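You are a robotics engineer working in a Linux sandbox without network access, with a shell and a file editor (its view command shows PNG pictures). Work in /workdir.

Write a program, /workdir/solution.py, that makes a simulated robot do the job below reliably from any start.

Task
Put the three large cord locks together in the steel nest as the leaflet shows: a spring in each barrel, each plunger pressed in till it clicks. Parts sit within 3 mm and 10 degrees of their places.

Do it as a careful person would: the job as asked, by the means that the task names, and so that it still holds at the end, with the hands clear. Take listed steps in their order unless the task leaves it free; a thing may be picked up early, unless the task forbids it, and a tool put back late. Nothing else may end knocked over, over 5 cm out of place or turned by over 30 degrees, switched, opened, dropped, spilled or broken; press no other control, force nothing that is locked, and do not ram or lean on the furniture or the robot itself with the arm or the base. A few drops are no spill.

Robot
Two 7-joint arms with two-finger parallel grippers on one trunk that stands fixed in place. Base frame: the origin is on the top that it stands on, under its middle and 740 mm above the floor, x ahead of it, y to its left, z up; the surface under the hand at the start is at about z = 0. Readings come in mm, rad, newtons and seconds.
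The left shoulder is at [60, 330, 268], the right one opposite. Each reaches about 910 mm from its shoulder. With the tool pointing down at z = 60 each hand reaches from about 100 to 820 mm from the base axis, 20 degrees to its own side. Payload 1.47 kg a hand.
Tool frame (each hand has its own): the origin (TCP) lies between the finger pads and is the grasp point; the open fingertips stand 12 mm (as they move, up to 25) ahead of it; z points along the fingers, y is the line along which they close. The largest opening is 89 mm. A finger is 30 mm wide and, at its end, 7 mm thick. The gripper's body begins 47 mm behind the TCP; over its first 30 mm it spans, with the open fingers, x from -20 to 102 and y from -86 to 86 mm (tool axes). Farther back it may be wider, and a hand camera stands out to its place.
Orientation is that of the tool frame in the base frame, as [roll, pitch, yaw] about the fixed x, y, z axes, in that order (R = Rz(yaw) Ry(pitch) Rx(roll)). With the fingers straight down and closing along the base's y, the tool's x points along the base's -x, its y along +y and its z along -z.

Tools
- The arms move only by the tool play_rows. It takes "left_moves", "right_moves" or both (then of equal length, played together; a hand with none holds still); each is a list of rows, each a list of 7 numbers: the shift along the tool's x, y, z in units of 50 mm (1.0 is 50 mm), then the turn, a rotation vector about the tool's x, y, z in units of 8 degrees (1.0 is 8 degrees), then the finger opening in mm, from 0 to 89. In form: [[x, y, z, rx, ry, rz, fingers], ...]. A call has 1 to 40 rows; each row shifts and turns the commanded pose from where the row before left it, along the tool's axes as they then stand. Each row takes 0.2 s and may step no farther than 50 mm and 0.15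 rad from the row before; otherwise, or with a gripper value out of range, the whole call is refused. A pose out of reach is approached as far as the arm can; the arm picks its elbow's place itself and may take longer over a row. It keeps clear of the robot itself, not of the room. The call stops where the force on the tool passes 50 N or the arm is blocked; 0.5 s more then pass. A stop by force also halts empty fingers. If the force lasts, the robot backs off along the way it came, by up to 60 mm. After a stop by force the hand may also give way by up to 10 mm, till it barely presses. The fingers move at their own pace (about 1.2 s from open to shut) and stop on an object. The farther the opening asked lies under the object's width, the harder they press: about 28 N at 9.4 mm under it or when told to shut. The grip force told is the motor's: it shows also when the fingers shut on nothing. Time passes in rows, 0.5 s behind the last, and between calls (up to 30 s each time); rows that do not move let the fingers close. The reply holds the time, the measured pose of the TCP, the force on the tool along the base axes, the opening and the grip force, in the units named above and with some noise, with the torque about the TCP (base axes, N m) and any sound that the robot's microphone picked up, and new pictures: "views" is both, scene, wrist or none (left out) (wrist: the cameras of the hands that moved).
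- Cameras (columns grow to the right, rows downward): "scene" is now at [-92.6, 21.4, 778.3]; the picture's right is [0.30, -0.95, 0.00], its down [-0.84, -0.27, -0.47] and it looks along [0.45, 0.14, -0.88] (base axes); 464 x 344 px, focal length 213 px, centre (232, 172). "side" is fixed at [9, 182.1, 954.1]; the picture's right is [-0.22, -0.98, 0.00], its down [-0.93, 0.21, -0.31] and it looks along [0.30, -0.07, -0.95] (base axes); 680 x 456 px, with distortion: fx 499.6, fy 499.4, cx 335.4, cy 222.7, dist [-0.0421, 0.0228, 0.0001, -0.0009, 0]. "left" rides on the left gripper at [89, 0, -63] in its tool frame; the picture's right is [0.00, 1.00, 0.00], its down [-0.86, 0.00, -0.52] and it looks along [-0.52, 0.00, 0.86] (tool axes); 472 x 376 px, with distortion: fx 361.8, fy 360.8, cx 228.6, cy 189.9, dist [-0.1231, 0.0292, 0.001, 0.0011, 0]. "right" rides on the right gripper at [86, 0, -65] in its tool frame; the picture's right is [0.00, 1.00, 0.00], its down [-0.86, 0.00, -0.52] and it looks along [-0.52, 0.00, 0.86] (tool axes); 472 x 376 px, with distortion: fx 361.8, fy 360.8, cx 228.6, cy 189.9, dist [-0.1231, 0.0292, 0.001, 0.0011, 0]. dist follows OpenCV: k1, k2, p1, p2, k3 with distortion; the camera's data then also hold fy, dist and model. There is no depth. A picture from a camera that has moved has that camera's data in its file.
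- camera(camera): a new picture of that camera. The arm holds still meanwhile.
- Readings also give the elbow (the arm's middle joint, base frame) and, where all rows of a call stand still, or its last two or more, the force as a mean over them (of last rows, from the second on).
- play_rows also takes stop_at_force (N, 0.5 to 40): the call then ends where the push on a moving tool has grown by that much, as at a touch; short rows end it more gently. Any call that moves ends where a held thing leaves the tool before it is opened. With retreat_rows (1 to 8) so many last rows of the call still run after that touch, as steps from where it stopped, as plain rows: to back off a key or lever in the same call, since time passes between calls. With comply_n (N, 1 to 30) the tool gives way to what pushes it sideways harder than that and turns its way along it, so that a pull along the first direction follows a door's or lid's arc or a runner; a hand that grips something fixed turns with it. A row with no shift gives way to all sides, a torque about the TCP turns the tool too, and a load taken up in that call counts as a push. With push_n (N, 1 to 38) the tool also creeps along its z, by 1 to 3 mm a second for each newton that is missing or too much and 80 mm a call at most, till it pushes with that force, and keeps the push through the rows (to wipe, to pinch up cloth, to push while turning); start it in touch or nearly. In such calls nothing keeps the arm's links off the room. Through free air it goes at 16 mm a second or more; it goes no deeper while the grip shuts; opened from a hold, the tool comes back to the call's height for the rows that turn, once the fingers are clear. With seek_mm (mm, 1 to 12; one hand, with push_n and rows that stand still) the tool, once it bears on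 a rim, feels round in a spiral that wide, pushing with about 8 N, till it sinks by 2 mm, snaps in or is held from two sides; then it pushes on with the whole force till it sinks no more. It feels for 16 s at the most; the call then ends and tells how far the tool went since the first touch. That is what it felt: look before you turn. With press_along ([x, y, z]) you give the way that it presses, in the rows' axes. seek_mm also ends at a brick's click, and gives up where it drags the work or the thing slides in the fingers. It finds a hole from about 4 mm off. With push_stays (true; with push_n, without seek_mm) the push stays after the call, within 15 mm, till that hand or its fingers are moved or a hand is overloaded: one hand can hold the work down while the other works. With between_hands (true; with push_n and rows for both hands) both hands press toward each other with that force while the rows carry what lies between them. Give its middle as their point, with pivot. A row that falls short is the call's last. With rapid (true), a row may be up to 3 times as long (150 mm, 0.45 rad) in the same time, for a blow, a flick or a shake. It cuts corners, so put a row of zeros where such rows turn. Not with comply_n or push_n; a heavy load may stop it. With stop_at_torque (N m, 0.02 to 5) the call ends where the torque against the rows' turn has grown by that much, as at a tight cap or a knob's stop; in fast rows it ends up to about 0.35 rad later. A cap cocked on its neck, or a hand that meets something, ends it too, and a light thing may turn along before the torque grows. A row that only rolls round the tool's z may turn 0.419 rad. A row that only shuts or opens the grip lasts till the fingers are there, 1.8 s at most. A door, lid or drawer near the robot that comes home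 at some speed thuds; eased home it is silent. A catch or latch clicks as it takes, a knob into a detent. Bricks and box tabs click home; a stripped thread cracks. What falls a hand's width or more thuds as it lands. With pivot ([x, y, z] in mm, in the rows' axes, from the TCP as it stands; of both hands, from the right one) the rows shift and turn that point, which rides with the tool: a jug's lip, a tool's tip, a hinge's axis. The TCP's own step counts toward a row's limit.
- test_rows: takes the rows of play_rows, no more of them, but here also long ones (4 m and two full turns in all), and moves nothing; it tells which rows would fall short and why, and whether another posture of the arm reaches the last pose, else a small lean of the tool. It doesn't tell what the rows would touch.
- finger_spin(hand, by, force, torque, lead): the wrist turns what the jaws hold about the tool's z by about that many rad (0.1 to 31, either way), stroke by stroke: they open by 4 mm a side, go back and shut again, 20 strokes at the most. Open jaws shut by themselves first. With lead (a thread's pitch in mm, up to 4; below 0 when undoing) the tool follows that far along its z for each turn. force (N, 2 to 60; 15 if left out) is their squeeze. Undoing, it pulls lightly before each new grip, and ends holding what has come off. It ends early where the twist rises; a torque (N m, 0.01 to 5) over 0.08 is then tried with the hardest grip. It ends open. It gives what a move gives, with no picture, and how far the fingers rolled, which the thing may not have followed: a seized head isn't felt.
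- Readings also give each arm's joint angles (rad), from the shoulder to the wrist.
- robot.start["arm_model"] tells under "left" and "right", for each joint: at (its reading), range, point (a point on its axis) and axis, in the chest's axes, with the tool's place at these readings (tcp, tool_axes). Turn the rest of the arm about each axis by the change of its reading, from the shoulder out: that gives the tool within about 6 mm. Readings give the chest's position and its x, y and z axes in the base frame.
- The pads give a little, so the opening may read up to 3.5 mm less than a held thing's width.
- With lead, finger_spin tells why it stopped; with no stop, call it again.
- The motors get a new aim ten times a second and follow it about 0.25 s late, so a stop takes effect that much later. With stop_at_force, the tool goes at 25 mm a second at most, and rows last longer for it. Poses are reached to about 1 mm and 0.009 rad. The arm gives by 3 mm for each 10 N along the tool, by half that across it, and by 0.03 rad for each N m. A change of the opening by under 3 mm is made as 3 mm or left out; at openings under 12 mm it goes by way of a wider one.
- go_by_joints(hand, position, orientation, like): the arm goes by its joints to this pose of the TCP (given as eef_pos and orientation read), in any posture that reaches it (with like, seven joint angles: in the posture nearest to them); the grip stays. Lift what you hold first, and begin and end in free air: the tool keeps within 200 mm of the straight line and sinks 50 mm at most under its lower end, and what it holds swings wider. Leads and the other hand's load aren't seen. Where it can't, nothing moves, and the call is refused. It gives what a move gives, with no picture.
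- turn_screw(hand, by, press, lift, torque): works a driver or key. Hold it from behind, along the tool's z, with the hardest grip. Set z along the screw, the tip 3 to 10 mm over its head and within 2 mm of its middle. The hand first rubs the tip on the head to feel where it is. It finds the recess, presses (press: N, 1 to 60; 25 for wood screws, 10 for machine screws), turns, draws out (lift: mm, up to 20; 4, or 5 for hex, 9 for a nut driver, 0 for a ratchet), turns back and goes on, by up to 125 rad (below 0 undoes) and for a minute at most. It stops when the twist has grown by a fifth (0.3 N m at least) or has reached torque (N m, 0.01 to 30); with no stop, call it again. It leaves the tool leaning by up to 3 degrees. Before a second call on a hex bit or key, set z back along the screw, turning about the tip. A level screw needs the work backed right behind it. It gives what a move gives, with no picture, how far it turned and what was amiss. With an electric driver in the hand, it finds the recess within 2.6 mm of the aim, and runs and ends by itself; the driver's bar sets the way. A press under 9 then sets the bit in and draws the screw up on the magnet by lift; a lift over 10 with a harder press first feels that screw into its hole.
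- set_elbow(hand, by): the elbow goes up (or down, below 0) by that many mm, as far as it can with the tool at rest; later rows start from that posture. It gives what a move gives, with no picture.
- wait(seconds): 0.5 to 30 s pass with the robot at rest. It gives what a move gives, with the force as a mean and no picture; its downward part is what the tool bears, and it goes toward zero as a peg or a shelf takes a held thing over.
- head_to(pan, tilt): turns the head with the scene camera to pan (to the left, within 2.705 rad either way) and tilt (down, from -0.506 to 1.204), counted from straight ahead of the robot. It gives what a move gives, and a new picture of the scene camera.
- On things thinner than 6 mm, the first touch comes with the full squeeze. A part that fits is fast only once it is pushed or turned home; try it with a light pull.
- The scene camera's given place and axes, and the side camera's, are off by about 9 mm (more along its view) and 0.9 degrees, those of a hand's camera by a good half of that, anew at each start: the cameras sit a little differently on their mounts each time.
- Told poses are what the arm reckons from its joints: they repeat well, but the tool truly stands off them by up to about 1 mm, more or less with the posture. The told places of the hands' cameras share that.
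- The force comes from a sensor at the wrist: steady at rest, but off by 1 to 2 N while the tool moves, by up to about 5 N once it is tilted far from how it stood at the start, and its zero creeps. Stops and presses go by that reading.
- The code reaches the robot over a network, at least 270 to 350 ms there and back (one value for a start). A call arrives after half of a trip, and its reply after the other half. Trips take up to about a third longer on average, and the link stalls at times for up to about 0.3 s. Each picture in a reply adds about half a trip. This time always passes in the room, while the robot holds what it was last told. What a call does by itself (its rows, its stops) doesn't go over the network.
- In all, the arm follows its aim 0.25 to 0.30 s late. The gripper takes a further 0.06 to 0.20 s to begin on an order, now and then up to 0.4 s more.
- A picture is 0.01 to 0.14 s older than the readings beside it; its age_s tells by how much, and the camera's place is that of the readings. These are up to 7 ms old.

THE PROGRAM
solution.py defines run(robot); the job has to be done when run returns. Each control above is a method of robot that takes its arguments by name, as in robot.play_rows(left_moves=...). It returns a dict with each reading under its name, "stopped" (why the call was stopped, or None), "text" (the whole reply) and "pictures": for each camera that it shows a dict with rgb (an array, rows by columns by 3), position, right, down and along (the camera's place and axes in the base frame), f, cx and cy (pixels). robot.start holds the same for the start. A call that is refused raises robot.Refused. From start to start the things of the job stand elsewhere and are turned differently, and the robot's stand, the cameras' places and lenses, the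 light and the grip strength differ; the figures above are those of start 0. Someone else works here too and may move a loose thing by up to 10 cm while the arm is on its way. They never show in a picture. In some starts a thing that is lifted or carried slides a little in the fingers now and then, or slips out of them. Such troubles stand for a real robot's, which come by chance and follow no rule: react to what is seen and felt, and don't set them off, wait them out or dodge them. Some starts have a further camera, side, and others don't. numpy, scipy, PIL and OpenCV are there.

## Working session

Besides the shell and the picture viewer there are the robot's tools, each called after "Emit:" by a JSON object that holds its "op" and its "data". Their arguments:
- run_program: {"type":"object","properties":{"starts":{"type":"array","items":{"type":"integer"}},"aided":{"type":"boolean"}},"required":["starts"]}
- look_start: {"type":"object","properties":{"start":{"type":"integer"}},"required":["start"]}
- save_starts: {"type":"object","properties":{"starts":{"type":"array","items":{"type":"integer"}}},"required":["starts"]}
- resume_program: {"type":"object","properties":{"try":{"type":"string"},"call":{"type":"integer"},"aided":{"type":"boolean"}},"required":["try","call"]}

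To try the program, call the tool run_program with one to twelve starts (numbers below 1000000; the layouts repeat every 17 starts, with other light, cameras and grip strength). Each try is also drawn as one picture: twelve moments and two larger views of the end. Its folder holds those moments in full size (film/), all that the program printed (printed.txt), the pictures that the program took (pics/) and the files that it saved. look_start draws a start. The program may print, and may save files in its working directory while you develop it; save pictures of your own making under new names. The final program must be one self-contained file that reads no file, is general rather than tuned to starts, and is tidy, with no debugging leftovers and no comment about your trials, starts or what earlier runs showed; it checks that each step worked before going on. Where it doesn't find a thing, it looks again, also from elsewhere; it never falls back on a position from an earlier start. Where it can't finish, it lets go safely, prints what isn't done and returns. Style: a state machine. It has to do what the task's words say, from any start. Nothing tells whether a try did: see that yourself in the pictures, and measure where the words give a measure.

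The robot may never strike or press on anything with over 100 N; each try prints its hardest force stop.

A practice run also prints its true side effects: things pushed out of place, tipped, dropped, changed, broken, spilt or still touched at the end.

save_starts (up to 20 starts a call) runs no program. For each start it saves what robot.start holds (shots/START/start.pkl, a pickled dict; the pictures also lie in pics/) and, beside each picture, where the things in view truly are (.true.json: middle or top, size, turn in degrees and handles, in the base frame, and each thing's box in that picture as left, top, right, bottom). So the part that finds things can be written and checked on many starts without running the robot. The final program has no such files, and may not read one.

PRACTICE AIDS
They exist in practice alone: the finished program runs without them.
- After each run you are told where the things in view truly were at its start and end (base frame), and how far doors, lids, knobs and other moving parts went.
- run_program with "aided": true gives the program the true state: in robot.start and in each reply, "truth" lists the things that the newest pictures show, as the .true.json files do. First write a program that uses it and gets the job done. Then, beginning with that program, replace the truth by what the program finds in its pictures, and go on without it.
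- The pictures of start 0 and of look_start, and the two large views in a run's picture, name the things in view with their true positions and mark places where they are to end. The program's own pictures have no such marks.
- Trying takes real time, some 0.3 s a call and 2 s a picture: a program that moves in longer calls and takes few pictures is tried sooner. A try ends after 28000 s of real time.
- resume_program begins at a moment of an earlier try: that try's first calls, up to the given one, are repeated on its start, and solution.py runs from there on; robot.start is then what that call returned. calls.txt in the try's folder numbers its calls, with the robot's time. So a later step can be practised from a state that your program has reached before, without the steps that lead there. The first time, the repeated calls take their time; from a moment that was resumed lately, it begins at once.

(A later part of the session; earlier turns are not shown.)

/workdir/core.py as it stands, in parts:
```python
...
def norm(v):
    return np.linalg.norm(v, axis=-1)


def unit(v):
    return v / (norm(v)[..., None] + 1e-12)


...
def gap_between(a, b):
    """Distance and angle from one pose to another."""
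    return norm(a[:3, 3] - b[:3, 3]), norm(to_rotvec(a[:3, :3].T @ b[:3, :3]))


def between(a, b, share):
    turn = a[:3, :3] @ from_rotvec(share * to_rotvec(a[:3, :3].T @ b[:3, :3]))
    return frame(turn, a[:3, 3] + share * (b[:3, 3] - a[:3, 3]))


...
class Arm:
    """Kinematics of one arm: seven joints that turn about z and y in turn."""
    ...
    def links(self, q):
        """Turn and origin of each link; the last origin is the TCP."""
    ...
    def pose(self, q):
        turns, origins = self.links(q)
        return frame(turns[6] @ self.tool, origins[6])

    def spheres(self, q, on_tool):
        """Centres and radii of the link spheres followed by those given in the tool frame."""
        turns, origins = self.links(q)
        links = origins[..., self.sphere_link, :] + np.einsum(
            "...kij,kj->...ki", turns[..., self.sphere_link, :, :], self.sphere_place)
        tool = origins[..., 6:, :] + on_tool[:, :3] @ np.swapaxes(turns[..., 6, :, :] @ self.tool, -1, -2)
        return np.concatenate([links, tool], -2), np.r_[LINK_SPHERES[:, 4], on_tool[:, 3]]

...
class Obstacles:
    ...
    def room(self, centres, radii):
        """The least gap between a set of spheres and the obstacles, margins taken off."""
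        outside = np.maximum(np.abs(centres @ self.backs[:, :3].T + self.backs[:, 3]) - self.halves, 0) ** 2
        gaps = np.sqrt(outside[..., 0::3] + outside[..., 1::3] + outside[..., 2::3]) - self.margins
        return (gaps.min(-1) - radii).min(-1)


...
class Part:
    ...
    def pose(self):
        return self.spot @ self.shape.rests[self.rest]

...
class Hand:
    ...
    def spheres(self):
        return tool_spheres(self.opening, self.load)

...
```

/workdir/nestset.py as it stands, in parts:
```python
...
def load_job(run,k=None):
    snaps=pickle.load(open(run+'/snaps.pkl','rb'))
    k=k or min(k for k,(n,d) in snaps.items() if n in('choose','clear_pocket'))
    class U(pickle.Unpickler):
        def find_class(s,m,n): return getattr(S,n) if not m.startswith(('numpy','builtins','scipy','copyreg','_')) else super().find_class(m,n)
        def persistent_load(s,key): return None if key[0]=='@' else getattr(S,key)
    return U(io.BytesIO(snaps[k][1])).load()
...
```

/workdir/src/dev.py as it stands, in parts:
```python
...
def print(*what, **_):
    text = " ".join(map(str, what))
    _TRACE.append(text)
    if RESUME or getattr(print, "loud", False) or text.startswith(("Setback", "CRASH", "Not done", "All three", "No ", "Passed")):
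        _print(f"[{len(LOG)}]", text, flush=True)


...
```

Emit:
{"op": "run_program", "data": {"starts": [0,1,3,6,7,8,9,10,11,13,14,15], "aided": true}}

```text
start 0: the program ran to its end; ended at 612 s after 340 calls; force stops 0; side effects: none; picture: runs/033_start0/film.png
truly, at the start (base frame, mm): large lock barrel middle [296.0, 327.0, 18.0], turned 49.0 degrees; large lock spring middle [434.0, 88.0, 7.0], turned 46.0 degrees; large lock barrel middle [451.0, 184.0, 18.0], turned -175.0 degrees; large lock spring middle [247.0, -108.0, 7.0], turned 153.0 degrees; large lock barrel middle [299.0, 83.0, 18.0], turned 155.0 degrees; large lock plunger middle [232.0, 188.0, 6.0], turned 7.0 degrees; large lock plunger middle [442.0, 247.0, 6.0], turned -54.0 degrees; large lock plunger middle [220.0, -154.0, 6.0], turned 104.0 degrees; leaflet middle [609.0, 96.0, 133.0], turned -85.0 degrees; barrel rack middle [368.0, 315.0, 9.0], turned -90.0 degrees; plunger rack middle [368.0, -65.0, 9.0], turned -90.0 degrees
truly, at the end (base frame, mm): large lock barrel middle [358.0, 83.0, 24.0], turned 90.0 degrees; large lock spring middle [359.0, 167.0, 17.0], turned -36.0 degrees; large lock barrel middle [358.0, 125.0, 24.0], turned 90.0 degrees; large lock spring middle [358.0, 83.0, 17.0], turned 53.0 degrees; large lock barrel middle [358.0, 167.0, 24.0], turned -90.0 degrees; large lock spring middle [358.0, 125.0, 17.0], turned 17.0 degrees; large lock plunger middle [358.0, 167.0, 40.0], turned 90.0 degrees; large lock plunger middle [358.0, 125.0, 40.0], turned 90.0 degrees; large lock plunger middle [358.0, 83.0, 40.0], turned -92.0 degrees; plunger rack middle [368.0, -65.0, 9.0], turned -90.0 degrees
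[161] Setback in carry: the plunger has slipped out
[193] Setback in carry: the plunger has slipped out
[225] Setback in insert: the plunger does not go in
[244] Setback in insert: the plunger does not go in
[314] Setback in carry: go_by_joints was refused: it found no way there; nothing moved
[316] Setback in carry: go_by_joints was refused: it found no way there; nothing moved
[340] All three cord locks are together.

start 1: the program ran to its end; ended at 549 s after 256 calls; force stops 0; side effects: none; picture: runs/033_start1/film.png
truly, at the start (base frame, mm): large lock barrel middle [210.0, 85.0, 18.0], turned -123.0 degrees; large lock barrel middle [159.0, -127.0, 18.0], turned -19.0 degrees; large lock barrel middle [120.0, 51.0, 18.0], turned 155.0 degrees; large lock plunger middle [334.0, 31.0, 6.0], turned 153.0 degrees; large lock plunger middle [346.0, -219.0, 6.0], turned -141.0 degrees; large lock plunger middle [216.0, -55.0, 6.0], turned -106.0 degrees; leaflet middle [496.0, -208.0, 133.0], turned -89.0 degrees; barrel rack middle [268.0, 15.0, 9.0], turned -90.0 degrees; plunger rack middle [268.0, -365.0, 9.0], turned -90.0 degrees
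truly, at the end (base frame, mm): large lock barrel middle [258.0, -217.0, 24.0], turned -90.0 degrees; large lock barrel middle [258.0, -133.0, 24.0], turned 90.0 degrees; large lock barrel middle [258.0, -175.0, 24.0], turned 89.0 degrees; large lock plunger middle [334.0, 31.0, 6.0], turned 153.0 degrees; large lock plunger middle [346.0, -219.0, 6.0], turned -141.0 degrees; large lock plunger middle [216.0, -55.0, 6.0], turned -106.0 degrees
[149] Setback in approach: the spring (upright) at (306, -487) is no longer there
[188] Passed over in search: no hand can look at (-13, 357)
[190] Passed over in search: no hand can look at (-17, -343)
[212] Passed over in search: no hand can look at (-22, 319)
[232] Passed over in search: no hand can look at (128, -275)
[254] No spring that can be taken was found.
[256] Not done: cord lock 1 has no plunger.
[256] Not done: cord lock 2 has no plunger.
[256] Not done: cord lock 3 has no spring, no plunger.

start 3: the program ran to its end; ended at 403 s after 227 calls; force stops 0; side effects: none; picture: runs/033_start3/film.png
truly, at the start (base frame, mm): large lock barrel middle [261.0, -151.0, 18.0], turned -155.0 degrees; large lock spring middle [481.0, -383.0, 7.0], turned 108.0 degrees; large lock barrel middle [379.0, -41.0, 18.0], turned -158.0 degrees; large lock spring middle [502.0, -151.0, 7.0], turned 25.0 degrees; large lock barrel middle [454.0, -146.0, 18.0], turned 154.0 degrees; large lock spring middle [654.0, -272.0, 7.0], turned 32.0 degrees; large lock plunger middle [378.0, -347.0, 6.0], turned -147.0 degrees; large lock plunger middle [387.0, -264.0, 6.0], turned -152.0 degrees; large lock plunger middle [326.0, -156.0, 6.0], turned -33.0 degrees; leaflet middle [569.0, 26.0, 133.0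], turned -44.0 degrees; barrel rack middle [250.0, -12.0, 9.0], turned -45.0 degrees; plunger rack middle [518.0, -281.0, 9.0], turned -45.0 degrees
truly, at the end (base frame, mm): large lock barrel middle [407.0, -183.0, 24.0], turned -45.0 degrees; large lock spring middle [378.0, -154.0, 17.0], turned -138.0 degrees; large lock barrel middle [377.0, -153.0, 24.0], turned -45.0 degrees; large lock spring middle [347.0, -123.0, 17.0], turned 178.0 degrees; large lock barrel middle [347.0, -124.0, 24.0], turned 134.0 degrees; large lock spring middle [407.0, -182.0, 17.0], turned -14.0 degrees; large lock plunger middle [377.0, -153.0, 40.0], turned -44.0 degrees; large lock plunger middle [347.0, -124.0, 40.0], turned -47.0 degrees; large lock plunger middle [407.0, -183.0, 40.0], turned -45.0 degrees
[192] Setback in carry: go_by_joints was refused: it found no way there; nothing moved
[194] Setback in carry: go_by_joints was refused: it found no way there; nothing moved
[197] Setback in carry: go_by_joints was refused: it found no way there; nothing moved
[199] Setback in carry: go_by_joints was refused: it found no way there; nothing moved
[202] Setback in carry: go_by_joints was refused: it found no way there; nothing moved
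[205] Setback in carry: go_by_joints was refused: it found no way there; nothing moved
[227] All three cord locks are together.

start 6: the program ran to its end; ended at 440 s after 242 calls; force stops 0; side effects: none; picture: runs/033_start6/film.png
truly, at the start (base frame, mm): large lock barrel middle [385.0, -103.0, 18.0], turned 85.0 degrees; large lock barrel middle [316.0, -168.0, 18.0], turned 157.0 degrees; large lock spring middle [568.0, -320.0, 7.0], turned 102.0 degrees; large lock barrel middle [413.0, -355.0, 18.0], turned -27.0 degrees; large lock spring middle [397.0, -66.0, 7.0], turned 150.0 degrees; large lock plunger middle [299.0, -231.0, 6.0], turned -126.0 degrees; large lock plunger middle [468.0, -98.0, 6.0], turned -51.0 degrees; large lock plunger middle [355.0, -23.0, 6.0], turned 20.0 degrees; leaflet middle [587.0, -1.0, 133.0], turned -41.0 degrees; barrel rack middle [250.0, -12.0, 9.0], turned -45.0 degrees; plunger rack middle [568.0, -256.0, 9.0], turned -26.0 degrees
truly, at the end (base frame, mm): large lock barrel middle [347.0, -124.0, 24.0], turned 135.0 degrees; large lock barrel middle [377.0, -153.0, 24.0], turned 135.0 degrees; large lock spring middle [407.0, -182.0, 17.0], turned 166.0 degrees; large lock barrel middle [407.0, -183.0, 24.0], turned -45.0 degrees; large lock spring middle [347.0, -124.0, 17.0], turned 110.0 degrees; large lock plunger middle [347.0, -124.0, 40.0], turned -47.0 degrees; large lock plunger middle [407.0, -183.0, 40.0], turned -45.0 degrees; large lock plunger middle [377.0, -153.0, 40.0], turned -44.0 degrees
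[242] All three cord locks are together.

start 7: the program ran to its end; ended at 504 s after 266 calls; force stops 0; side effects: none; picture: runs/033_start7/film.png
truly, at the start (base frame, mm): large lock barrel middle [470.0, 303.0, 18.0], turned 24.0 degrees; large lock barrel middle [320.0, 236.0, 18.0], turned 10.0 degrees; large lock spring middle [447.0, -59.0, 7.0], turned -125.0 degrees; large lock barrel middle [221.0, 221.0, 18.0], turned -55.0 degrees; large lock spring middle [429.0, -84.0, 7.0], turned -33.0 degrees; large lock plunger middle [449.0, 187.0, 6.0], turned 66.0 degrees; large lock plunger middle [245.0, 163.0, 6.0], turned -48.0 degrees; large lock plunger middle [465.0, -180.0, 6.0], turned -154.0 degrees; barrel rack middle [368.0, 315.0, 9.0], turned -90.0 degrees; plunger rack middle [368.0, -65.0, 9.0], turned -90.0 degrees; leaflet middle [627.0, 178.0, 133.0], turned -90.0 degrees
truly, at the end (base frame, mm): large lock barrel middle [358.0, 83.0, 24.0], turned -90.0 degrees; large lock barrel middle [358.0, 125.0, 24.0], turned -90.0 degrees; large lock barrel middle [358.0, 167.0, 24.0], turned -90.0 degrees; large lock plunger middle [516.0, 162.0, 6.0], turned -154.0 degrees; large lock plunger middle [358.0, 125.0, 40.0], turned -88.0 degrees; large lock plunger middle [358.0, 167.0, 40.0], turned -92.0 degrees; plunger rack middle [368.0, -65.0, 9.0], turned -90.0 degrees
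[192] Setback in carry: the plunger has slipped out
[210] Passed over in search: go_by_joints was refused: it found no way there; nothing moved
[228] Passed over in search: no hand can look at (-20, 329)
[263] No plunger that can be taken was found.
[266] Not done: cord lock 3 has no plunger.

start 8: the program ran to its end; ended at 416 s after 225 calls; force stops 0; side effects: none; picture: runs/033_start8/film.png
truly, at the start (base frame, mm): large lock barrel middle [143.0, -30.0, 18.0], turned -177.0 degrees; large lock barrel middle [302.0, -169.0, 18.0], turned -62.0 degrees; large lock spring middle [429.0, -47.0, 7.0], turned -117.0 degrees; large lock barrel middle [277.0, -219.0, 18.0], turned 35.0 degrees; large lock spring middle [436.0, -141.0, 7.0], turned 144.0 degrees; large lock plunger middle [466.0, -113.0, 6.0], turned -105.0 degrees; large lock plunger middle [357.0, -275.0, 6.0], turned -28.0 degrees; large lock plunger middle [327.0, -238.0, 6.0], turned 155.0 degrees; leaflet middle [566.0, 29.0, 133.0], turned -44.0 degrees; barrel rack middle [250.0, -12.0, 9.0], turned -45.0 degrees; plunger rack middle [518.0, -281.0, 9.0], turned -45.0 degrees
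truly, at the end (base frame, mm): large lock barrel middle [407.0, -183.0, 24.0], turned 136.0 degrees; large lock spring middle [377.0, -153.0, 17.0], turned 91.0 degrees; large lock barrel middle [347.0, -124.0, 24.0], turned -45.0 degrees; large lock barrel middle [377.0, -153.0, 24.0], turned 135.0 degrees; large lock plunger middle [347.0, -124.0, 40.0], turned -44.0 degrees; large lock plunger middle [377.0, -153.0, 40.0], turned -43.0 degrees; large lock plunger middle [407.0, -183.0, 40.0], turned -45.0 degrees
[225] All three cord locks are together.

start 9: the program ran to its end; ended at 398 s after 232 calls; force stops 0; side effects: none; picture: runs/033_start9/film.png
truly, at the start (base frame, mm): large lock barrel middle [430.0, 170.0, 18.0], turned -93.0 degrees; large lock spring middle [409.0, -199.0, 7.0], turned 6.0 degrees; large lock barrel middle [429.0, 37.0, 18.0], turned -125.0 degrees; large lock barrel middle [426.0, 416.0, 18.0], turned -166.0 degrees; large lock spring middle [423.0, 4.0, 7.0], turned -170.0 degrees; large lock plunger middle [361.0, -214.0, 6.0], turned -119.0 degrees; large lock plunger middle [442.0, -129.0, 6.0], turned -80.0 degrees; large lock plunger middle [471.0, -81.0, 6.0], turned 158.0 degrees; leaflet middle [602.0, 212.0, 133.0], turned -88.0 degrees; barrel rack middle [368.0, 315.0, 9.0], turned -90.0 degrees; plunger rack middle [368.0, -65.0, 9.0], turned -90.0 degrees
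truly, at the end (base frame, mm): large lock barrel middle [358.0, 167.0, 24.0], turned -90.0 degrees; large lock spring middle [358.0, 83.0, 17.0], turned 93.0 degrees; large lock barrel middle [358.0, 125.0, 24.0], turned -90.0 degrees; large lock barrel middle [358.0, 83.0, 24.0], turned 90.0 degrees; large lock spring middle [358.0, 125.0, 17.0], turned -94.0 degrees; large lock plunger middle [358.0, 125.0, 40.0], turned -90.0 degrees; large lock plunger middle [358.0, 83.0, 40.0], turned -94.0 degrees; large lock plunger middle [358.0, 167.0, 40.0], turned -90.0 degrees; plunger rack middle [368.0, -65.0, 9.0], turned -90.0 degrees
[105] Setback in take: the fingers did not close on the spring (upright) at (424, 3)
[232] All three cord locks are together.

start 10: the program ran to its end; ended at 219 s after 122 calls; force stops 0; side effects: none; picture: runs/033_start10/film.png
truly, at the start (base frame, mm): large lock barrel middle [409.0, -68.0, 18.0], turned -3.0 degrees; large lock spring middle [643.0, -332.0, 7.0], turned 154.0 degrees; large lock barrel middle [315.0, -248.0, 18.0], turned 66.0 degrees; large lock spring middle [443.0, -218.0, 7.0], turned 120.0 degrees; large lock barrel middle [108.0, 26.0, 18.0], turned 76.0 degrees; large lock spring middle [573.0, -243.0, 7.0], turned 136.0 degrees; large lock plunger middle [500.0, -146.0, 6.0], turned 0.0 degrees; large lock plunger middle [282.0, -94.0, 6.0], turned 92.0 degrees; large lock plunger middle [434.0, -377.0, 6.0], turned 52.0 degrees; leaflet middle [597.0, 9.0, 133.0], turned -46.0 degrees; plunger rack middle [518.0, -281.0, 9.0], turned -45.0 degrees; barrel rack middle [250.0, -12.0, 9.0], turned -45.0 degrees
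truly, at the end (base frame, mm): large lock barrel middle [348.0, -124.0, 24.0], turned 134.0 degrees; large lock spring middle [643.0, -332.0, 7.0], turned 154.0 degrees; large lock barrel middle [243.0, -261.0, 7.0], turned 49.0 degrees; large lock spring middle [443.0, -218.0, 7.0], turned 120.0 degrees; large lock barrel middle [377.0, -154.0, 24.0], turned 135.0 degrees; large lock spring middle [573.0, -243.0, 7.0], turned 136.0 degrees; large lock plunger middle [500.0, -146.0, 6.0], turned 0.0 degrees; large lock plunger middle [282.0, -94.0, 6.0], turned 92.0 degrees; large lock plunger middle [434.0, -377.0, 6.0], turned 52.0 degrees
[69] Setback in carry: go_by_joints was refused: it found no way there; nothing moved
[71] Setback in carry: go_by_joints was refused: it found no way there; nothing moved
[74] Setback in carry: go_by_joints was refused: it found no way there; nothing moved
[76] Setback in carry: go_by_joints was refused: it found no way there; nothing moved
[78] Setback in carry: go_by_joints was refused: it found no way there; nothing moved
[80] Setback in carry: go_by_joints was refused: it found no way there; nothing moved
[82] Setback in carry: go_by_joints was refused: it found no way there; nothing moved
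[84] Setback in carry: go_by_joints was refused: it found no way there; nothing moved
[86] Setback in carry: go_by_joints was refused: it found no way there; nothing moved
[88] Setback in carry: go_by_joints was refused: it found no way there; nothing moved
[90] Setback in carry: go_by_joints was refused: it found no way there; nothing moved
[93] Setback in carry: go_by_joints was refused: it found no way there; nothing moved
[97] Setback in carry: go_by_joints was refused: it found no way there; nothing moved
[99] Setback in carry: go_by_joints was refused: it found no way there; nothing moved
[102] Setback in carry: go_by_joints was refused: it found no way there; nothing moved
[105] Setback in carry: go_by_joints was refused: it found no way there; nothing moved
[108] Setback in carry: go_by_joints was refused: it found no way there; nothing moved
[109] Setback in put_away: go_by_joints was refused: it found no way there; nothing moved
[119] Setback in let_down: the right hand did not arrive: it fell short
[122] Not done: cord lock 1 has no spring, no plunger.
[122] Not done: cord lock 2 has no spring, no plunger.
[122] Not done: cord lock 3 has no barrel, no spring, no plunger.

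start 11: the program ran to its end; ended at 571 s after 315 calls; force stops 0; side effects: none; picture: runs/033_start11/film.png
truly, at the start (base frame, mm): large lock barrel middle [275.0, 230.0, 18.0], turned 153.0 degrees; large lock barrel middle [320.0, 347.0, 18.0], turned 5.0 degrees; large lock spring middle [458.0, -18.0, 7.0], turned -79.0 degrees; large lock barrel middle [440.0, 98.0, 18.0], turned 88.0 degrees; large lock spring middle [449.0, -183.0, 7.0], turned 119.0 degrees; large lock plunger middle [479.0, -78.0, 6.0], turned -10.0 degrees; large lock plunger middle [434.0, -217.0, 6.0], turned -93.0 degrees; large lock plunger middle [178.0, -20.0, 6.0], turned -157.0 degrees; plunger rack middle [368.0, -65.0, 9.0], turned -90.0 degrees; barrel rack middle [368.0, 315.0, 9.0], turned -90.0 degrees; leaflet middle [618.0, 95.0, 133.0], turned -92.0 degrees
truly, at the end (base frame, mm): large lock barrel middle [358.0, 125.0, 24.0], turned 90.0 degrees; large lock barrel middle [358.0, 83.0, 24.0], turned -90.0 degrees; large lock spring middle [359.0, 167.0, 17.0], turned -34.0 degrees; large lock barrel middle [358.0, 167.0, 24.0], turned 90.0 degrees; large lock spring middle [358.0, 124.0, 17.0], turned -135.0 degrees; large lock plunger middle [358.0, 167.0, 40.0], turned 90.0 degrees; large lock plunger middle [358.0, 125.0, 40.0], turned -92.0 degrees; large lock plunger middle [358.0, 83.0, 40.0], turned -91.0 degrees; plunger rack middle [368.0, -65.0, 9.0], turned -90.0 degrees
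[78] Setback in insert: the barrel does not go in
[97] Setback in insert: the barrel does not go in
[150] Setback in take: the fingers did not close on the spring (upright) at (319, 307)
[162] Setback in carry: the spring has slipped out
[163] Setback in recover: the right hand did not arrive: it fell short
[315] All three cord locks are together.

start 13: the program ran to its end; ended at 445 s after 247 calls; force stops 0; side effects: none; picture: runs/033_start13/film.png
truly, at the start (base frame, mm): large lock barrel middle [488.0, 75.0, 18.0], turned 82.0 degrees; large lock spring middle [416.0, -151.0, 7.0], turned 91.0 degrees; large lock barrel middle [177.0, 33.0, 18.0], turned 16.0 degrees; large lock barrel middle [436.0, 483.0, 18.0], turned -94.0 degrees; large lock plunger middle [435.0, 45.0, 6.0], turned 140.0 degrees; large lock plunger middle [266.0, 172.0, 6.0], turned 110.0 degrees; large lock plunger middle [464.0, -77.0, 6.0], turned 91.0 degrees; barrel rack middle [368.0, 315.0, 9.0], turned -90.0 degrees; plunger rack middle [368.0, -65.0, 9.0], turned -90.0 degrees; leaflet middle [621.0, 212.0, 133.0], turned -88.0 degrees
truly, at the end (base frame, mm): large lock barrel middle [358.0, 83.0, 24.0], turned 90.0 degrees; large lock spring middle [358.0, 167.0, 17.0], turned 61.0 degrees; large lock barrel middle [358.0, 167.0, 24.0], turned -90.0 degrees; large lock barrel middle [358.0, 125.0, 24.0], turned -90.0 degrees; large lock plunger middle [358.0, 125.0, 40.0], turned -90.0 degrees; large lock plunger middle [358.0, 167.0, 40.0], turned -92.0 degrees; large lock plunger middle [358.0, 83.0, 40.0], turned 92.0 degrees; plunger rack middle [368.0, -65.0, 9.0], turned -90.0 degrees
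[130] Setback in insert: the spring does not go in
[247] All three cord locks are together.

start 14: the program ran to its end; ended at 487 s after 270 calls; force stops 0; side effects: none; picture: runs/033_start14/film.png
truly, at the start (base frame, mm): large lock barrel middle [423.0, -102.0, 18.0], turned 57.0 degrees; large lock spring middle [288.0, -138.0, 7.0], turned 162.0 degrees; large lock barrel middle [235.0, 77.0, 18.0], turned 81.0 degrees; large lock spring middle [408.0, -185.0, 13.0], turned 42.0 degrees; large lock barrel middle [212.0, -121.0, 18.0], turned 20.0 degrees; large lock spring middle [467.0, -130.0, 7.0], turned -158.0 degrees; large lock plunger middle [346.0, -67.0, 6.0], turned 153.0 degrees; large lock plunger middle [583.0, -370.0, 6.0], turned 146.0 degrees; large lock plunger middle [309.0, -194.0, 6.0], turned 45.0 degrees; leaflet middle [549.0, 23.0, 133.0], turned -45.0 degrees; barrel rack middle [250.0, -12.0, 9.0], turned -45.0 degrees; plunger rack middle [518.0, -281.0, 9.0], turned -45.0 degrees
truly, at the end (base frame, mm): large lock barrel middle [347.0, -124.0, 24.0], turned 135.0 degrees; large lock spring middle [347.0, -124.0, 17.0], turned -72.0 degrees; large lock barrel middle [407.0, -183.0, 24.0], turned 135.0 degrees; large lock spring middle [423.0, -193.0, 24.0], turned 69.0 degrees; large lock barrel middle [377.0, -153.0, 24.0], turned 135.0 degrees; large lock spring middle [377.0, -153.0, 17.0], turned 165.0 degrees; large lock plunger middle [346.0, -67.0, 6.0], turned 153.0 degrees; large lock plunger middle [309.0, -194.0, 6.0], turned 45.0 degrees
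[77] Setback in approach: the spring (upright) at (420, -191) does not show clearly
[99] Setback in approach: the spring (upright) at (421, -193) does not show clearly
[179] Setback in approach: the spring (upright) at (431, -334) is no longer there
[220] Passed over in search: no free way for the right arm
[223] Passed over in search: go_by_joints was refused: it found no way there; nothing moved
[245] Setback in approach: the spring (flat) at (701, -178) is no longer there
[267] No spring that can be taken was found.
[270] Not done: cord lock 1 has no plunger.
[270] Not done: cord lock 2 has no plunger.
[270] Not done: cord lock 3 has no spring, no plunger.

start 15: the program ran to its end; ended at 463 s after 255 calls; force stops 0; side effects: none; picture: runs/033_start15/film.png
truly, at the start (base frame, mm): large lock barrel middle [249.0, -1.0, 10.0], turned 38.0 degrees; large lock spring middle [351.0, -80.0, 7.0], turned 168.0 degrees; large lock barrel middle [409.0, -100.0, 18.0], turned -48.0 degrees; large lock spring middle [482.0, -111.0, 7.0], turned -13.0 degrees; large lock barrel middle [445.0, -143.0, 18.0], turned -122.0 degrees; large lock spring middle [494.0, -396.0, 7.0], turned 34.0 degrees; large lock plunger middle [593.0, -228.0, 6.0], turned 123.0 degrees; large lock plunger middle [543.0, -172.0, 6.0], turned -111.0 degrees; large lock plunger middle [340.0, -222.0, 6.0], turned -94.0 degrees; plunger rack middle [518.0, -281.0, 9.0], turned -45.0 degrees; barrel rack middle [286.0, 40.0, 9.0], turned -49.0 degrees; leaflet middle [616.0, -28.0, 133.0], turned -48.0 degrees
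truly, at the end (base frame, mm): large lock barrel middle [407.0, -183.0, 24.0], turned -45.0 degrees; large lock spring middle [347.0, -123.0, 17.0], turned -100.0 degrees; large lock barrel middle [347.0, -124.0, 24.0], turned -45.0 degrees; large lock spring middle [377.0, -153.0, 17.0], turned -51.0 degrees; large lock barrel middle [377.0, -153.0, 24.0], turned -45.0 degrees; large lock spring middle [407.0, -183.0, 17.0], turned 146.0 degrees; large lock plunger middle [407.0, -183.0, 40.0], turned -47.0 degrees; large lock plunger middle [347.0, -124.0, 40.0], turned -45.0 degrees; large lock plunger middle [377.0, -153.0, 40.0], turned -45.0 degrees
[158] Setback in carry: go_by_joints was refused: it found no way there; nothing moved
[255] All three cord locks are together.
```

```bash
cd /workdir
cat > refus.py <<'E'
import pickle, numpy as np, glob, sys
np.set_printoptions(precision=2, suppress=True, linewidth=200)
for run in sorted(glob.glob(f'runs/{sys.argv[1]}*')):
    start, log = pickle.load(open(run+'/log.pkl','rb'))
    R=dict(start); shown=0
    for k,(n,a,r) in enumerate(log,1):
        if isinstance(r,str):
            h=a['hand']; o='left' if h=='right' else 'right'
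            shown+=1
            if shown<=int(sys.argv[2]): print(run[5:],k,h,'from',np.round(R[h+'_eef_pos']),np.array(R[h+'_joint angles']),'to',np.round(a['position']),np.array(a['like']),'w',R[h+'_gripper_width'])
        else: R.update(r)
E
python3 refus.py 033 4
```

```text
033_start0 314 right from [267. 105.  80.] [ 1.51  0.19 -0.51  2.52  2.24  0.67 -2.62] to [375.  83. 109.] [ 0.79  0.57 -0.02  1.6   0.36  1.36  0.62] w 18.1
033_start0 316 right from [267. 106. 100.] [ 1.51  0.12 -0.5   2.52  2.19  0.61 -2.58] to [375.  83. 109.] [0.43 0.61 0.44 1.61 0.12 1.31 0.78] w 18.1
033_start10 69 right from [ 346. -277.  161.] [-0.62 -0.18 -0.05  2.86 -1.95 -0.84  0.21] to [ 485. -476.  155.] [-0.39 -0.17  0.03  2.64 -0.72  0.21  0.31] w 14.8
033_start10 71 right from [ 346. -278.  176.] [-0.62 -0.24 -0.04  2.83 -2.01 -0.87  0.32] to [ 503. -477.  315.] [-0.39 -0.5   0.04  2.63 -0.75  0.19  0.36] w 14.8
033_start10 74 right from [ 348. -278.  340.] [-0.6  -0.98 -0.03  2.79 -2.06 -0.88  0.42] to [ 479. -459.  449.] [-0.39 -0.77  0.04  2.61 -0.78  0.18  0.41] w 14.8
033_start10 76 right from [ 348. -278.  354.] [-0.62 -0.97 -0.01  2.74 -2.08 -0.92  0.47] to [ 264. -218.  466.] [-0.62 -1.67 -0.01  2.74 -2.08 -0.92  0.47] w 14.8
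033_start14 223 right from [-271. -162.  256.] [ 2.51 -0.31  0.22  2.27 -0.08  1.24 -1.18] to [ -50. -285.  621.] [ 2.19 -1.19  0.25  1.8  -0.12  1.78 -1.31] w 88.9
033_start15 158 right from [ 524. -165.   80.] [ 0.46  0.24  0.1   2.42 -1.83  0.76  2.55] to [ 360. -110.  110.] [ 0.6   0.24  0.07  2.09 -0.07  1.32 -0.08] w 18.0
033_start3 192 right from [ 368. -200.  111.] [ 1.2  -0.88 -1.41  2.92  2.55  0.22  2.62] to [ 502. -173.  288.] [ 0.74 -0.34 -0.68  2.46  1.21  0.81  1.2 ] w 17.9
033_start3 194 right from [ 368. -200.  126.] [ 1.15 -0.91 -1.32  2.92  2.6   0.16  2.62] to [ 462. -172.  461.] [ 0.79 -0.76 -0.62  2.47  1.22  0.74  1.21] w 17.9
033_start3 197 right from [ 342. -187.  136.] [ 1.2  -1.02 -1.29  2.87  2.62 -0.07  2.67] to [ 529. -160.  330.] [ 0.86 -0.41 -0.65  2.42  1.23  0.54  1.23] w 17.9
033_start3 199 right from [ 341. -187.  151.] [ 1.17 -1.03 -1.22  2.86  2.66 -0.11  2.67] to [ 349. -170.  334.] [ 1.17 -1.73 -1.22  2.86  2.66 -0.11  2.67] w 17.9
033_start7 210 left from [286. 412. 480.] [-0.33 -0.63 -0.01  1.85 -0.01  1.93  1.65] to [ 78. 240. 300.] [ 1.65 -0.95 -0.3   2.52 -0.    2.04 -2.66] w 23.6
```

```bash
cd /workdir && cat > t18.py <<'E'
from nestset import *
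def metrics(job,h,a,b):
    path=a+np.linspace(0,1,21)[:,None]*(b-a)
    c,r=h.arm.spheres(path,np.vstack([S.PALM_SPHERES,(0,0,-10,45)]))
    L=len(S.LINK_SPHERES)
    ts=(S.norm(c[:,L:,None]-c[:,None,:15])-r[L:,None]-r[:15])
    P=h.arm.links(path)[1][:,6]
    d=S.unit(P[-1]-P[0]); off=S.norm((P-P[0])-np.outer((P-P[0])@d,d)).max()
    ob=S.Obstacles(S.TRUNK); 
    low=(c[...,2]-r)[:,2:]
    tz=h.arm.links(path)[0][:,6]@h.arm.tool
    tilt=np.degrees(np.arccos(-tz[:,2,2]))
    return f"self {ts.min():.0f}/{ts[0].min():.0f} off {off:.0f} sag {min(P[0,2],P[-1,2])-P[:,2].min():.0f} trunk {ob.room(c[:,2:],r[2:]).min():.0f} foot {S.Obstacles([h.foot]).room(c[:,13:],r[13:]).min():.0f} low {low.min():.0f} tilt {tilt[0]:.0f}/{tilt.max():.0f}/{tilt[-1]:.0f} span {np.abs(b-a).max():.1f}"
for run,lo,hi in (('033_start0',305,322),('033_start3',183,212),('033_start15',150,164),('033_start10',58,78)):
    run='runs/'+run
    start,log=pickle.load(open(run+'/log.pkl','rb')); job=load_job(run); R=dict(start)
    for k,(n,a,r) in enumerate(log,1):
        if n=='go_by_joints' and lo<=k<=hi:
            h=job.hands[a['hand']=='right']; q=np.array(R[a['hand']+'_joint angles']); g=np.array(a['like'])
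            print(run[9:],k,'REF' if isinstance(r,str) else 'ok ',q,g,metrics(job,h,q,g))
        if not isinstance(r,str): R.update(r)
E
python3 t18.py
```

```text
start0 305 ok  [ 1.32  0.12 -0.25  2.34  1.13  0.69 -1.53] [ 1.59  0.19 -0.59  2.53  2.24  0.69 -2.62] self 145/145 off 10 sag 0 trunk 101 foot 146 low 40 tilt 38/55/55 span 1.1
start0 314 REF [ 1.51  0.19 -0.51  2.52  2.24  0.67 -2.62] [ 0.79  0.57 -0.02  1.6   0.36  1.36  0.62] self 132/145 off 86 sag 0 trunk 102 foot 148 low 40 tilt 55/57/29 span 3.2
start0 316 REF [ 1.51  0.12 -0.5   2.52  2.19  0.61 -2.58] [0.43 0.61 0.44 1.61 0.12 1.31 0.78] self 133/145 off 68 sag 0 trunk 102 foot 149 low 61 tilt 55/56/29 span 3.4
start0 318 ok  [ 1.51  0.07 -0.5   2.53  2.15  0.56 -2.54] [ 1.13  0.63 -0.46  1.58  0.58  1.45  0.48] self 128/145 off 93 sag 0 trunk 101 foot 150 low 73 tilt 55/58/29 span 3.0
start3 191 ok  [ 1.33 -0.8  -1.38  2.95  2.53  0.13  2.6 ] [ 1.2  -0.89 -1.42  2.92  2.56  0.21  2.59] self 134/134 off 2 sag 0 trunk 219 foot 21 low 41 tilt 55/64/64 span 0.1
start3 192 REF [ 1.2  -0.88 -1.41  2.92  2.55  0.22  2.62] [ 0.74 -0.34 -0.68  2.46  1.21  0.81  1.2 ] self 139/139 off 77 sag 0 trunk 192 foot 29 low 71 tilt 64/78/63 span 1.4
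start3 194 REF [ 1.15 -0.91 -1.32  2.92  2.6   0.16  2.62] [ 0.79 -0.76 -0.62  2.47  1.22  0.74  1.21] self 138/138 off 89 sag 0 trunk 213 foot 29 low 86 tilt 64/91/83 span 1.4
start3 196 ok  [ 1.1  -0.94 -1.24  2.91  2.65  0.1   2.62] [ 1.2  -1.02 -1.32  2.87  2.65 -0.07  2.61] self 130/136 off 0 sag 0 trunk 249 foot 31 low 96 tilt 63/63/61 span 0.2
start3 197 REF [ 1.2  -1.02 -1.29  2.87  2.62 -0.07  2.67] [ 0.86 -0.41 -0.65  2.42  1.23  0.54  1.23] self 130/130 off 92 sag 0 trunk 204 foot 40 low 96 tilt 60/73/64 span 1.4
start3 199 REF [ 1.17 -1.03 -1.22  2.86  2.66 -0.11  2.67] [ 1.17 -1.73 -1.22  2.86  2.66 -0.11  2.67] self 128/128 off 16 sag 0 trunk 259 foot 44 low 108 tilt 60/100/100 span 0.7
start3 201 ok  [ 1.15 -1.04 -1.15  2.85  2.71 -0.15  2.68] [ 0.97 -0.72 -0.8   2.61  2.07  0.15  1.94] self 126/126 off 30 sag 0 trunk 228 foot 51 low 126 tilt 60/73/73 span 0.7
start3 202 REF [ 0.95 -0.71 -0.78  2.61  2.06  0.16  1.96] [ 0.79 -0.4  -0.45  2.37  1.43  0.45  1.19] self 138/138 off 27 sag 0 trunk 198 foot 169 low 253 tilt 73/75/69 span 0.8
start3 204 ok  [ 0.98 -0.75 -0.76  2.6   2.01  0.09  2.02] [ 0.98 -1.45 -0.76  2.6   2.01  0.09  2.02] self 136/136 off 20 sag 0 trunk 230 foot 176 low 224 tilt 73/111/111 span 0.7
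start3 205 REF [ 0.36 -1.01 -0.58  2.7   1.91  0.73  2.47] [ 0.42 -0.41  0.08  2.02 -0.16  1.32 -0.2 ] self 133/145 off 69 sag 4 trunk 174 foot 154 low 253 tilt 111/111/16 span 2.7
start3 207 ok  [ 0.36 -1.01 -0.55  2.67  1.9   0.71  2.51] [ 0.39 -0.36 -0.23  2.34  0.87  1.02  1.15] self 141/145 off 42 sag 0 trunk 171 foot 166 low 253 tilt 111/111/49 span 1.4
start3 208 ok  [ 0.39 -0.36 -0.24  2.34  0.87  1.02  1.15] [ 0.42  0.29  0.08  2.02 -0.16  1.32 -0.2 ] self 133/141 off 25 sag 0 trunk 155 foot 244 low 73 tilt 49/49/29 span 1.4
start15 158 REF [ 0.46  0.24  0.1   2.42 -1.83  0.76  2.55] [ 0.6   0.24  0.07  2.09 -0.07  1.32 -0.08] self 133/145 off 47 sag 0 trunk 157 foot 210 low 40 tilt 55/55/29 span 2.6
start15 160 ok  [ 0.46  0.18  0.1   2.44 -1.78  0.74  2.48] [ 1.1   0.26 -0.45  2.09  0.04  1.32 -0.18] self 133/145 off 53 sag 0 trunk 158 foot 212 low 60 tilt 55/55/29 span 2.7
start10 60 ok  [-0.15 -0.33 -0.12  2.97  1.03  0.91 -2.49] [-0.15 -0.62 -0.12  2.97  1.03  0.91 -2.49] self 143/143 off 3 sag 0 trunk 150 foot 26 low 43 tilt 45/48/48 span 0.3
start10 61 ok  [-0.15 -0.62 -0.12  2.97  1.04  0.9  -2.49] [-0.41 -0.35 -0.07  2.92 -0.41  0.05 -1.23] self 134/143 off 49 sag 24 trunk 150 foot 47 low 75 tilt 48/48/30 span 1.4
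start10 62 ok  [-0.39 -0.35 -0.09  2.92 -0.44  0.06 -1.2 ] [-0.66 -0.07 -0.03  2.88 -1.85 -0.8   0.04] self 87/135 off 49 sag 1 trunk 157 foot 80 low 95 tilt 30/44/44 span 1.4
start10 63 ok  [-0.61 -0.07 -0.08  2.88 -1.86 -0.8   0.04] [-0.66  0.23 -0.03  2.88 -1.85 -0.8   0.04] self 87/87 off 3 sag 0 trunk 180 foot 61 low 43 tilt 44/45/45 span 0.3
start10 68 ok  [-0.62  0.12 -0.05  2.86 -1.95 -0.84  0.21] [-0.62 -0.18 -0.05  2.86 -1.95 -0.84  0.21] self 84/84 off 3 sag 0 trunk 174 foot 69 low 68 tilt 45/45/44 span 0.3
start10 69 REF [-0.62 -0.18 -0.05  2.86 -1.95 -0.84  0.21] [-0.39 -0.17  0.03  2.64 -0.72  0.21  0.31] self 84/84 off 36 sag 0 trunk 164 foot 91 low 118 tilt 44/44/30 span 1.2
start10 71 REF [-0.62 -0.24 -0.04  2.83 -2.01 -0.87  0.32] [-0.39 -0.5   0.04  2.63 -0.75  0.19  0.36] self 82/82 off 49 sag 0 trunk 152 foot 102 low 138 tilt 44/53/50 span 1.3
start10 73 ok  [-0.62 -0.28 -0.02  2.8  -2.06 -0.9   0.41] [-0.62 -0.98 -0.02  2.8  -2.06 -0.9   0.41] self 80/80 off 13 sag 0 trunk 119 foot 111 low 153 tilt 44/61/61 span 0.7
start10 74 REF [-0.6  -0.98 -0.03  2.79 -2.06 -0.88  0.42] [-0.39 -0.77  0.04  2.61 -0.78  0.18  0.41] self 81/81 off 56 sag 0 trunk 123 foot 146 low 255 tilt 61/79/67 span 1.3
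start10 76 REF [-0.62 -0.97 -0.01  2.74 -2.08 -0.92  0.47] [-0.62 -1.67 -0.01  2.74 -2.08 -0.92  0.47] self 78/78 off 13 sag 0 trunk 87 foot 158 low 196 tilt 61/88/88 span 0.7
start10 78 REF [-0.63 -0.97  0.    2.69 -2.1  -0.95  0.52] [-0.23 -0.43  0.08  2.53 -0.68  0.33  0.57] self 76/76 off 106 sag 0 trunk 118 foot 168 low 256 tilt 60/75/46 span 1.4
```

```bash
cd /workdir && cat > t19.py <<'E'
from nestset import *
rows=[]
for run in sorted(glob.glob('runs/033*')+glob.glob('runs/014*')+glob.glob('runs/030_start35')):
    start,log=pickle.load(open(run+'/log.pkl','rb')); R=dict(start)
    arms={s:S.Arm(start,s) for s in S.SIDES}
    for k,(n,a,r) in enumerate(log,1):
        if n=='go_by_joints':
            h=a['hand']; arm=arms[h]; q=np.array(R[h+'_joint angles']); g=np.array(a['like'])
            t=np.linspace(0,1,21); path=q+t[:,None]*(g-q)
            poses=[arm.pose(p) for p in path]
            dev=max(S.gap_between(p,S.between(poses[0],poses[-1],s))[1] for p,s in zip(poses,t))
            tilt=np.degrees(np.arccos([-p[2,2] for p in poses]))
            ang=S.gap_between(poses[0],poses[-1])[1]
            got=None if isinstance(r,str) else np.array(r[h+'_joint angles'])
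            rows.append(dict(run=run[5:],k=k,ref=isinstance(r,str),held=R[h+'_grip_force']>10 and R[h+'_gripper_width']>3,q=q,g=g,dev=dev,tilt=tilt,ang=ang,diff=None if got is None else np.abs(got-g).max(),dt=None if got is None else r['time_s']-R['time_s'],h=h))
        if not isinstance(r,str): R.update(r)
pickle.dump(rows,open('v/swings.pkl','wb'))
print(len(rows),sum(r['ref'] for r in rows),'held',sum(r['held'] for r in rows),sum(r['ref'] and r['held'] for r in rows))
ok=[r for r in rows if not r['ref']]
print('diff pct',np.percentile([r['diff'] for r in ok],[50,90,99,100]))
for name,f in (('q5 goal',lambda r:abs(r['g'][4])),('q5 start',lambda r:abs(r['q'][4])),('q6 goal',lambda r:r['g'][5]),('q6 start',lambda r:r['q'][5]),('q4 max',lambda r:max(r['g'][3],r['q'][3])),('dev',lambda r:r['dev']),('tilt0',lambda r:r['tilt'][0]/57.3)):
    edges=[-2,0,.3,.6,.9,1.2,1.5,1.8,2.1,2.4,2.7,4]
    print(name,' '.join(f"{a}:{sum(r['ref'] for r in rows if a<=f(r)<b)}/{sum(1 for r in rows if a<=f(r)<b)}" for a,b in zip(edges,edges[1:])))
for r in rows:
    if r['ref'] and r['run']=='033_start10' and r['k']>78: print(r['k'],r['q'],r['g'],round(r['dev'],2))
for r in ok:
    if r['diff']>0.25: print('far',r['run'],r['k'],r['q'],r['g'],round(r['diff'],2))
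E
python3 t19.py
```

```text
907 42 held 239 27
diff pct [0.02 0.06 0.23 2.43]
q5 goal -2:0/0 0:5/533 0.3:3/186 0.6:10/84 0.9:2/47 1.2:5/15 1.5:0/6 1.8:1/11 2.1:15/20 2.4:1/5 2.7:0/0
q5 start -2:0/0 0:2/524 0.3:0/190 0.6:0/72 0.9:7/52 1.2:6/16 1.5:6/14 1.8:7/15 2.1:10/16 2.4:4/7 2.7:0/1
q6 goal -2:23/46 0:8/20 0.3:3/68 0.6:2/286 0.9:0/235 1.2:4/141 1.5:1/45 1.8:1/66 2.1:0/0 2.4:0/0 2.7:0/0
q6 start -2:20/44 0:6/17 0.3:6/65 0.6:8/299 0.9:0/231 1.2:1/153 1.5:0/49 1.8:1/48 2.1:0/1 2.4:0/0 2.7:0/0
q4 max -2:0/0 0:0/0 0.3:0/0 0.6:0/1 0.9:0/6 1.2:0/14 1.5:0/50 1.8:3/186 2.1:6/224 2.4:11/224 2.7:22/202
dev -2:0/0 0:33/843 0.3:3/25 0.6:1/3 0.9:0/0 1.2:0/0 1.5:0/0 1.8:0/0 2.1:0/0 2.4:0/0 2.7:5/36
tilt0 -2:0/0 0:2/409 0.3:0/322 0.6:15/102 0.9:17/52 1.2:1/5 1.5:0/3 1.8:5/10 2.1:2/3 2.4:0/1 2.7:0/0
80 [-0.65 -0.96  0.01  2.63 -2.12 -0.98  0.56] [-0.63 -0.55  0.13  2.26 -0.76  0.07  0.49] 0.2
82 [-0.66 -0.95  0.03  2.58 -2.13 -1.    0.6 ] [-0.52 -0.74 -0.11  2.68 -0.82  0.08  0.69] 0.21
84 [-0.67 -0.94  0.04  2.52 -2.14 -1.03  0.64] [-0.67 -1.64  0.04  2.52 -2.14 -1.03  0.64] 0.0
86 [-0.69 -0.92  0.04  2.47 -2.15 -1.06  0.67] [-0.65 -0.59  0.13  2.56 -0.84 -0.03  0.61] 0.21
88 [-0.7  -0.91  0.05  2.41 -2.16 -1.09  0.71] [-0.18 -0.48  0.2   2.6  -0.7  -0.23  0.67] 0.28
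90 [-0.71 -0.89  0.06  2.35 -2.17 -1.12  0.74] [-0.71 -1.39  0.06  2.35 -2.17 -1.12  0.74] 0.0
93 [-0.62 -0.95 -0.01  2.24 -2.18 -1.32  0.76] [-0.35 -0.45  0.01  2.31 -0.83 -0.12  0.58] 0.31
97 [-0.76 -0.81  0.1   1.97 -1.46 -0.77  0.71] [-0.61 -0.54  0.12  2.03 -0.8  -0.11  0.61] 0.08
99 [-0.76 -0.77  0.1   1.89 -1.51 -0.77  0.78] [-0.47 -0.76  0.1   2.16 -0.5   0.24  0.59] 0.19
102 [-0.56 -0.75  0.11  1.78 -1.45 -0.57  0.94] [-0.42 -0.53  0.12  1.93 -0.93 -0.07  0.84] 0.06
105 [-0.76 -0.9   0.16  1.78 -1.6  -0.67  1.14] [-0.58 -0.48  0.16  2.16 -0.55  0.23  0.81] 0.21
108 [-0.59 -0.87  0.19  1.66 -1.55 -0.5   1.33] [-0.44 -0.62  0.18  1.84 -1.01 -0.02  1.13] 0.07
109 [-0.59 -0.87  0.19  1.66 -1.55 -0.5   1.33] [ 0.16 -0.59  0.13  2.27 -1.24  0.26  1.89] 0.19
far 014_start5 251 [ 0.53 -0.08  0.12  2.63  0.01  0.59  2.21] [ 0.97 -0.01 -0.18  2.29 -0.14  1.03  2.41] 0.38
far 033_start0 193 [ 1.52  0.19 -0.52  2.52  2.25  0.68 -2.64] [ 1.43  0.11 -0.36  2.33  0.77  0.65 -2.04] 0.64
far 033_start11 162 [ 1.18  0.99  0.01  1.    0.23  1.   -1.01] [ 0.92  0.28  0.04  2.13  0.28  0.53 -0.84] 0.68
far 033_start13 156 [ 0.78 -0.11 -0.14  2.6   0.19  0.56 -1.09] [ 0.29  0.01  0.04  2.45  0.69  0.92 -2.26] 0.39
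far 033_start13 159 [ 0.68  0.01 -0.35  2.45  0.69  0.92 -2.26] [-0.    0.02  0.29  2.44  0.48  1.09 -2.46] 0.65
far 033_start14 215 [ 1.34 -0.88 -0.    2.25  0.13  0.9   1.57] [ 1.55 -1.31 -0.14  2.11 -0.05  0.6   1.73] 1.54
far 033_start14 225 [ 2.38 -0.68  0.14  2.02 -0.23  0.87 -1.02] [ 2.35 -1.05  0.02  1.77 -0.46  0.52 -0.81] 2.43
far 033_start3 204 [ 0.98 -0.75 -0.76  2.6   2.01  0.09  2.02] [ 0.98 -1.45 -0.76  2.6   2.01  0.09  2.02] 0.64/workdir/t19.py:12: RuntimeWarning: invalid value encountered in arccos
  tilt=np.degrees(np.arccos([-p[2,2] for p in poses]))
```

```bash
cd /workdir && grep -v -E "^(flip|   lean|insert|nest|   leaned)" runs/033_start1/trace.txt | cut -c1-330 | head -64; echo ....; grep -v -E "^(flip|   lean|insert|nest|   leaned)" runs/033_start14/trace.txt | cut -c1-200 | sed -n 3,32p
```

```text
== locate call 0 t=0
== survey call 2 t=4
   loose: plunger (flat) at (334, 30); barrel (upright) at (120, 50); barrel (upright) at (209, 85); spring (upright) at (346, -382); spring (upright) at (308, -488); plunger (flat) at (216, -56); barrel (upright) at (157, -126); plunger (flat) at (346, -219) puzzles []
== size_up_pocket call 20 t=40
ring left 0.099 [1. 3. 0.]
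== reach_in call 24 t=51
wall [ 3.23  2.56 -5.54] [-2.9  -1.01  0.4 ]
== centre_spring call 31 t=64
== size_up_pocket call 37 t=73
ring left 0.092 [ 6.5 -1.   0. ]
== reach_in call 40 t=76
wall [ 3.5  -0.91 -7.37] [-2.4  -0.71  1.  ]
== tip_out call 46 t=87
== size_up_pocket call 72 t=120
ring left 0.007 [-5.25 -0.5   0.  ]
== look_round call 75 t=123
== approach call 75 t=123 left barrel (upright) at (159, -126) cost 0.5/0.0 tilt 0 pocket 0
== take call 79 t=129
grip 14.7 0.0 [-0.11  0.18 -0.03] [0.4 0.  0.4]
== carry call 83 t=138
load 0.86 [ 0.14  0.02 -0.2 ] [ 0.05  0.31 -0.01] 14.7
== insert call 85 t=141
== check_seat call 90 t=152
seat -0.2 0.92
== approach call 91 t=152 left barrel (upright) at (120, 50) cost 0.7/0.4 tilt 0 pocket 1
== take call 94 t=157
grip 14.7 0.0 [ 0.19  0.1  -0.03] [ 0.2 -0.2  0.2]
== carry call 98 t=166
load 0.9 [-0.1  -0.09  0.08] [ 0.34 -0.27 -0.41] 14.7
== insert call 100 t=168
== check_seat call 108 t=182
seat -0.4 0.93
== approach call 109 t=182 left barrel (upright) at (209, 85) cost 0.3/0.0 tilt 0 pocket 2
== take call 112 t=187
grip 14.7 0.0 [ 0.07 -0.15 -0.13] [0.3 0.  0.4]
== carry call 117 t=197
load 0.85 [-0.46  0.05  0.12] [-0.07 -0.51 -0.45] 14.7
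== insert call 119 t=200
== check_seat call 127 t=215
seat -0.1 0.9
== approach call 128 t=215 left spring (upright) at (346, -382) cost 1.2/0.5 tilt 15 pocket 0
== take call 131 t=220
grip 7.7 0.0 [-0.45  0.07 -0.43] [0.1 0.  0.5]
== carry call 135 t=229
load 0.7 [-1.05  0.22 -0.84] [ 0.02 -8.04 -1.36] 7.7
== insert call 137 t=232
== check_spring call 142 t=241
bore (np.float32(0.08406256), array([0.25, 0.5 , 0.  ]))
== approach call 145 t=245 right spring (upright) at (306, -487) cost 1.3/0.0 tilt 0 pocket 1
Setback in approach: the spring (upright) at (306, -487) is no longer there
== recover call 149 t=253
== look_round call 150 t=255
== approach call 153 t=260 right spring (upright) at (398, -488) cost 0.5/0.0 tilt 0 pocket 1
== take call 156 t=265
grip 8.0 0.0 [ 0.03 -0.22  0.36] [0.3 0.3 0.4]
== carry call 160 t=274
load 0.65 [ 0.04  0.09 -0.02] [-0.03  0.1   1.11] 8.0
== insert call 162 t=277
== check_spring call 167 t=286
bore (np.float32(0.074412), array([ 1.  , -0.25,  0.  ]))
== search call 170 t=291
== search call 173 t=295
== search call 175 t=299
== search call 177 t=302
....
   loose: barrel (upright) at (212, -122); barrel (upright) at (235, 76); plunger (flat) at (582, -372); barrel (upright) at (423, -102); plunger (flat) at (345, -68); plunger (flat) at (309, -195); s
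== size_up_pocket call 21 t=38
ring left 0.1 [ 2.   -0.75  0.  ]
== reach_in call 25 t=49
wall [ 2.54 -0.09 -7.57] [-2.9   0.21  0.3 ]
== centre_spring call 30 t=60
== size_up_pocket call 33 t=66
ring left 0.095 [6. 1. 0.]
== reach_in call 36 t=69
wall [ 2.64 -0.47 -7.69] [-2.48  0.21  0.5 ]
== tip_out call 41 t=79
== size_up_pocket call 67 t=112
ring left 0.011 [5.   0.75 0.  ]
== look_round call 70 t=114
== approach call 70 t=114 left spring (upright) at (420, -191) cost 0.7/0.0 tilt 0 STAGED pocket None
Setback in approach: the spring (upright) at (420, -191) does not show clearly
== recover call 77 t=127
== look_round call 78 t=129
== approach call 78 t=129 left barrel (upright) at (423, -102) cost 0.5/0.0 tilt 0 pocket 0
== take call 81 t=135
grip 14.8 0.0 [ 0.26  0.07 -0.23] [-0.4 -0.3  0.2]
== carry call 85 t=143
load 0.84 [-0.11  0.07 -0.21] [-0.28  0.14  0.56] 14.8
== insert call 87 t=146
== check_seat call 92 t=156
seat -0.5 0.93
== approach call 93 t=156 left spring (upright) at (421, -193) cost 0.6/0.0 tilt 0 STAGED pocket 0
Setback in approach: the spring (upright) at (421, -193) does not show clearly
== recover call 99 t=169
== look_round call 100 t=171
```

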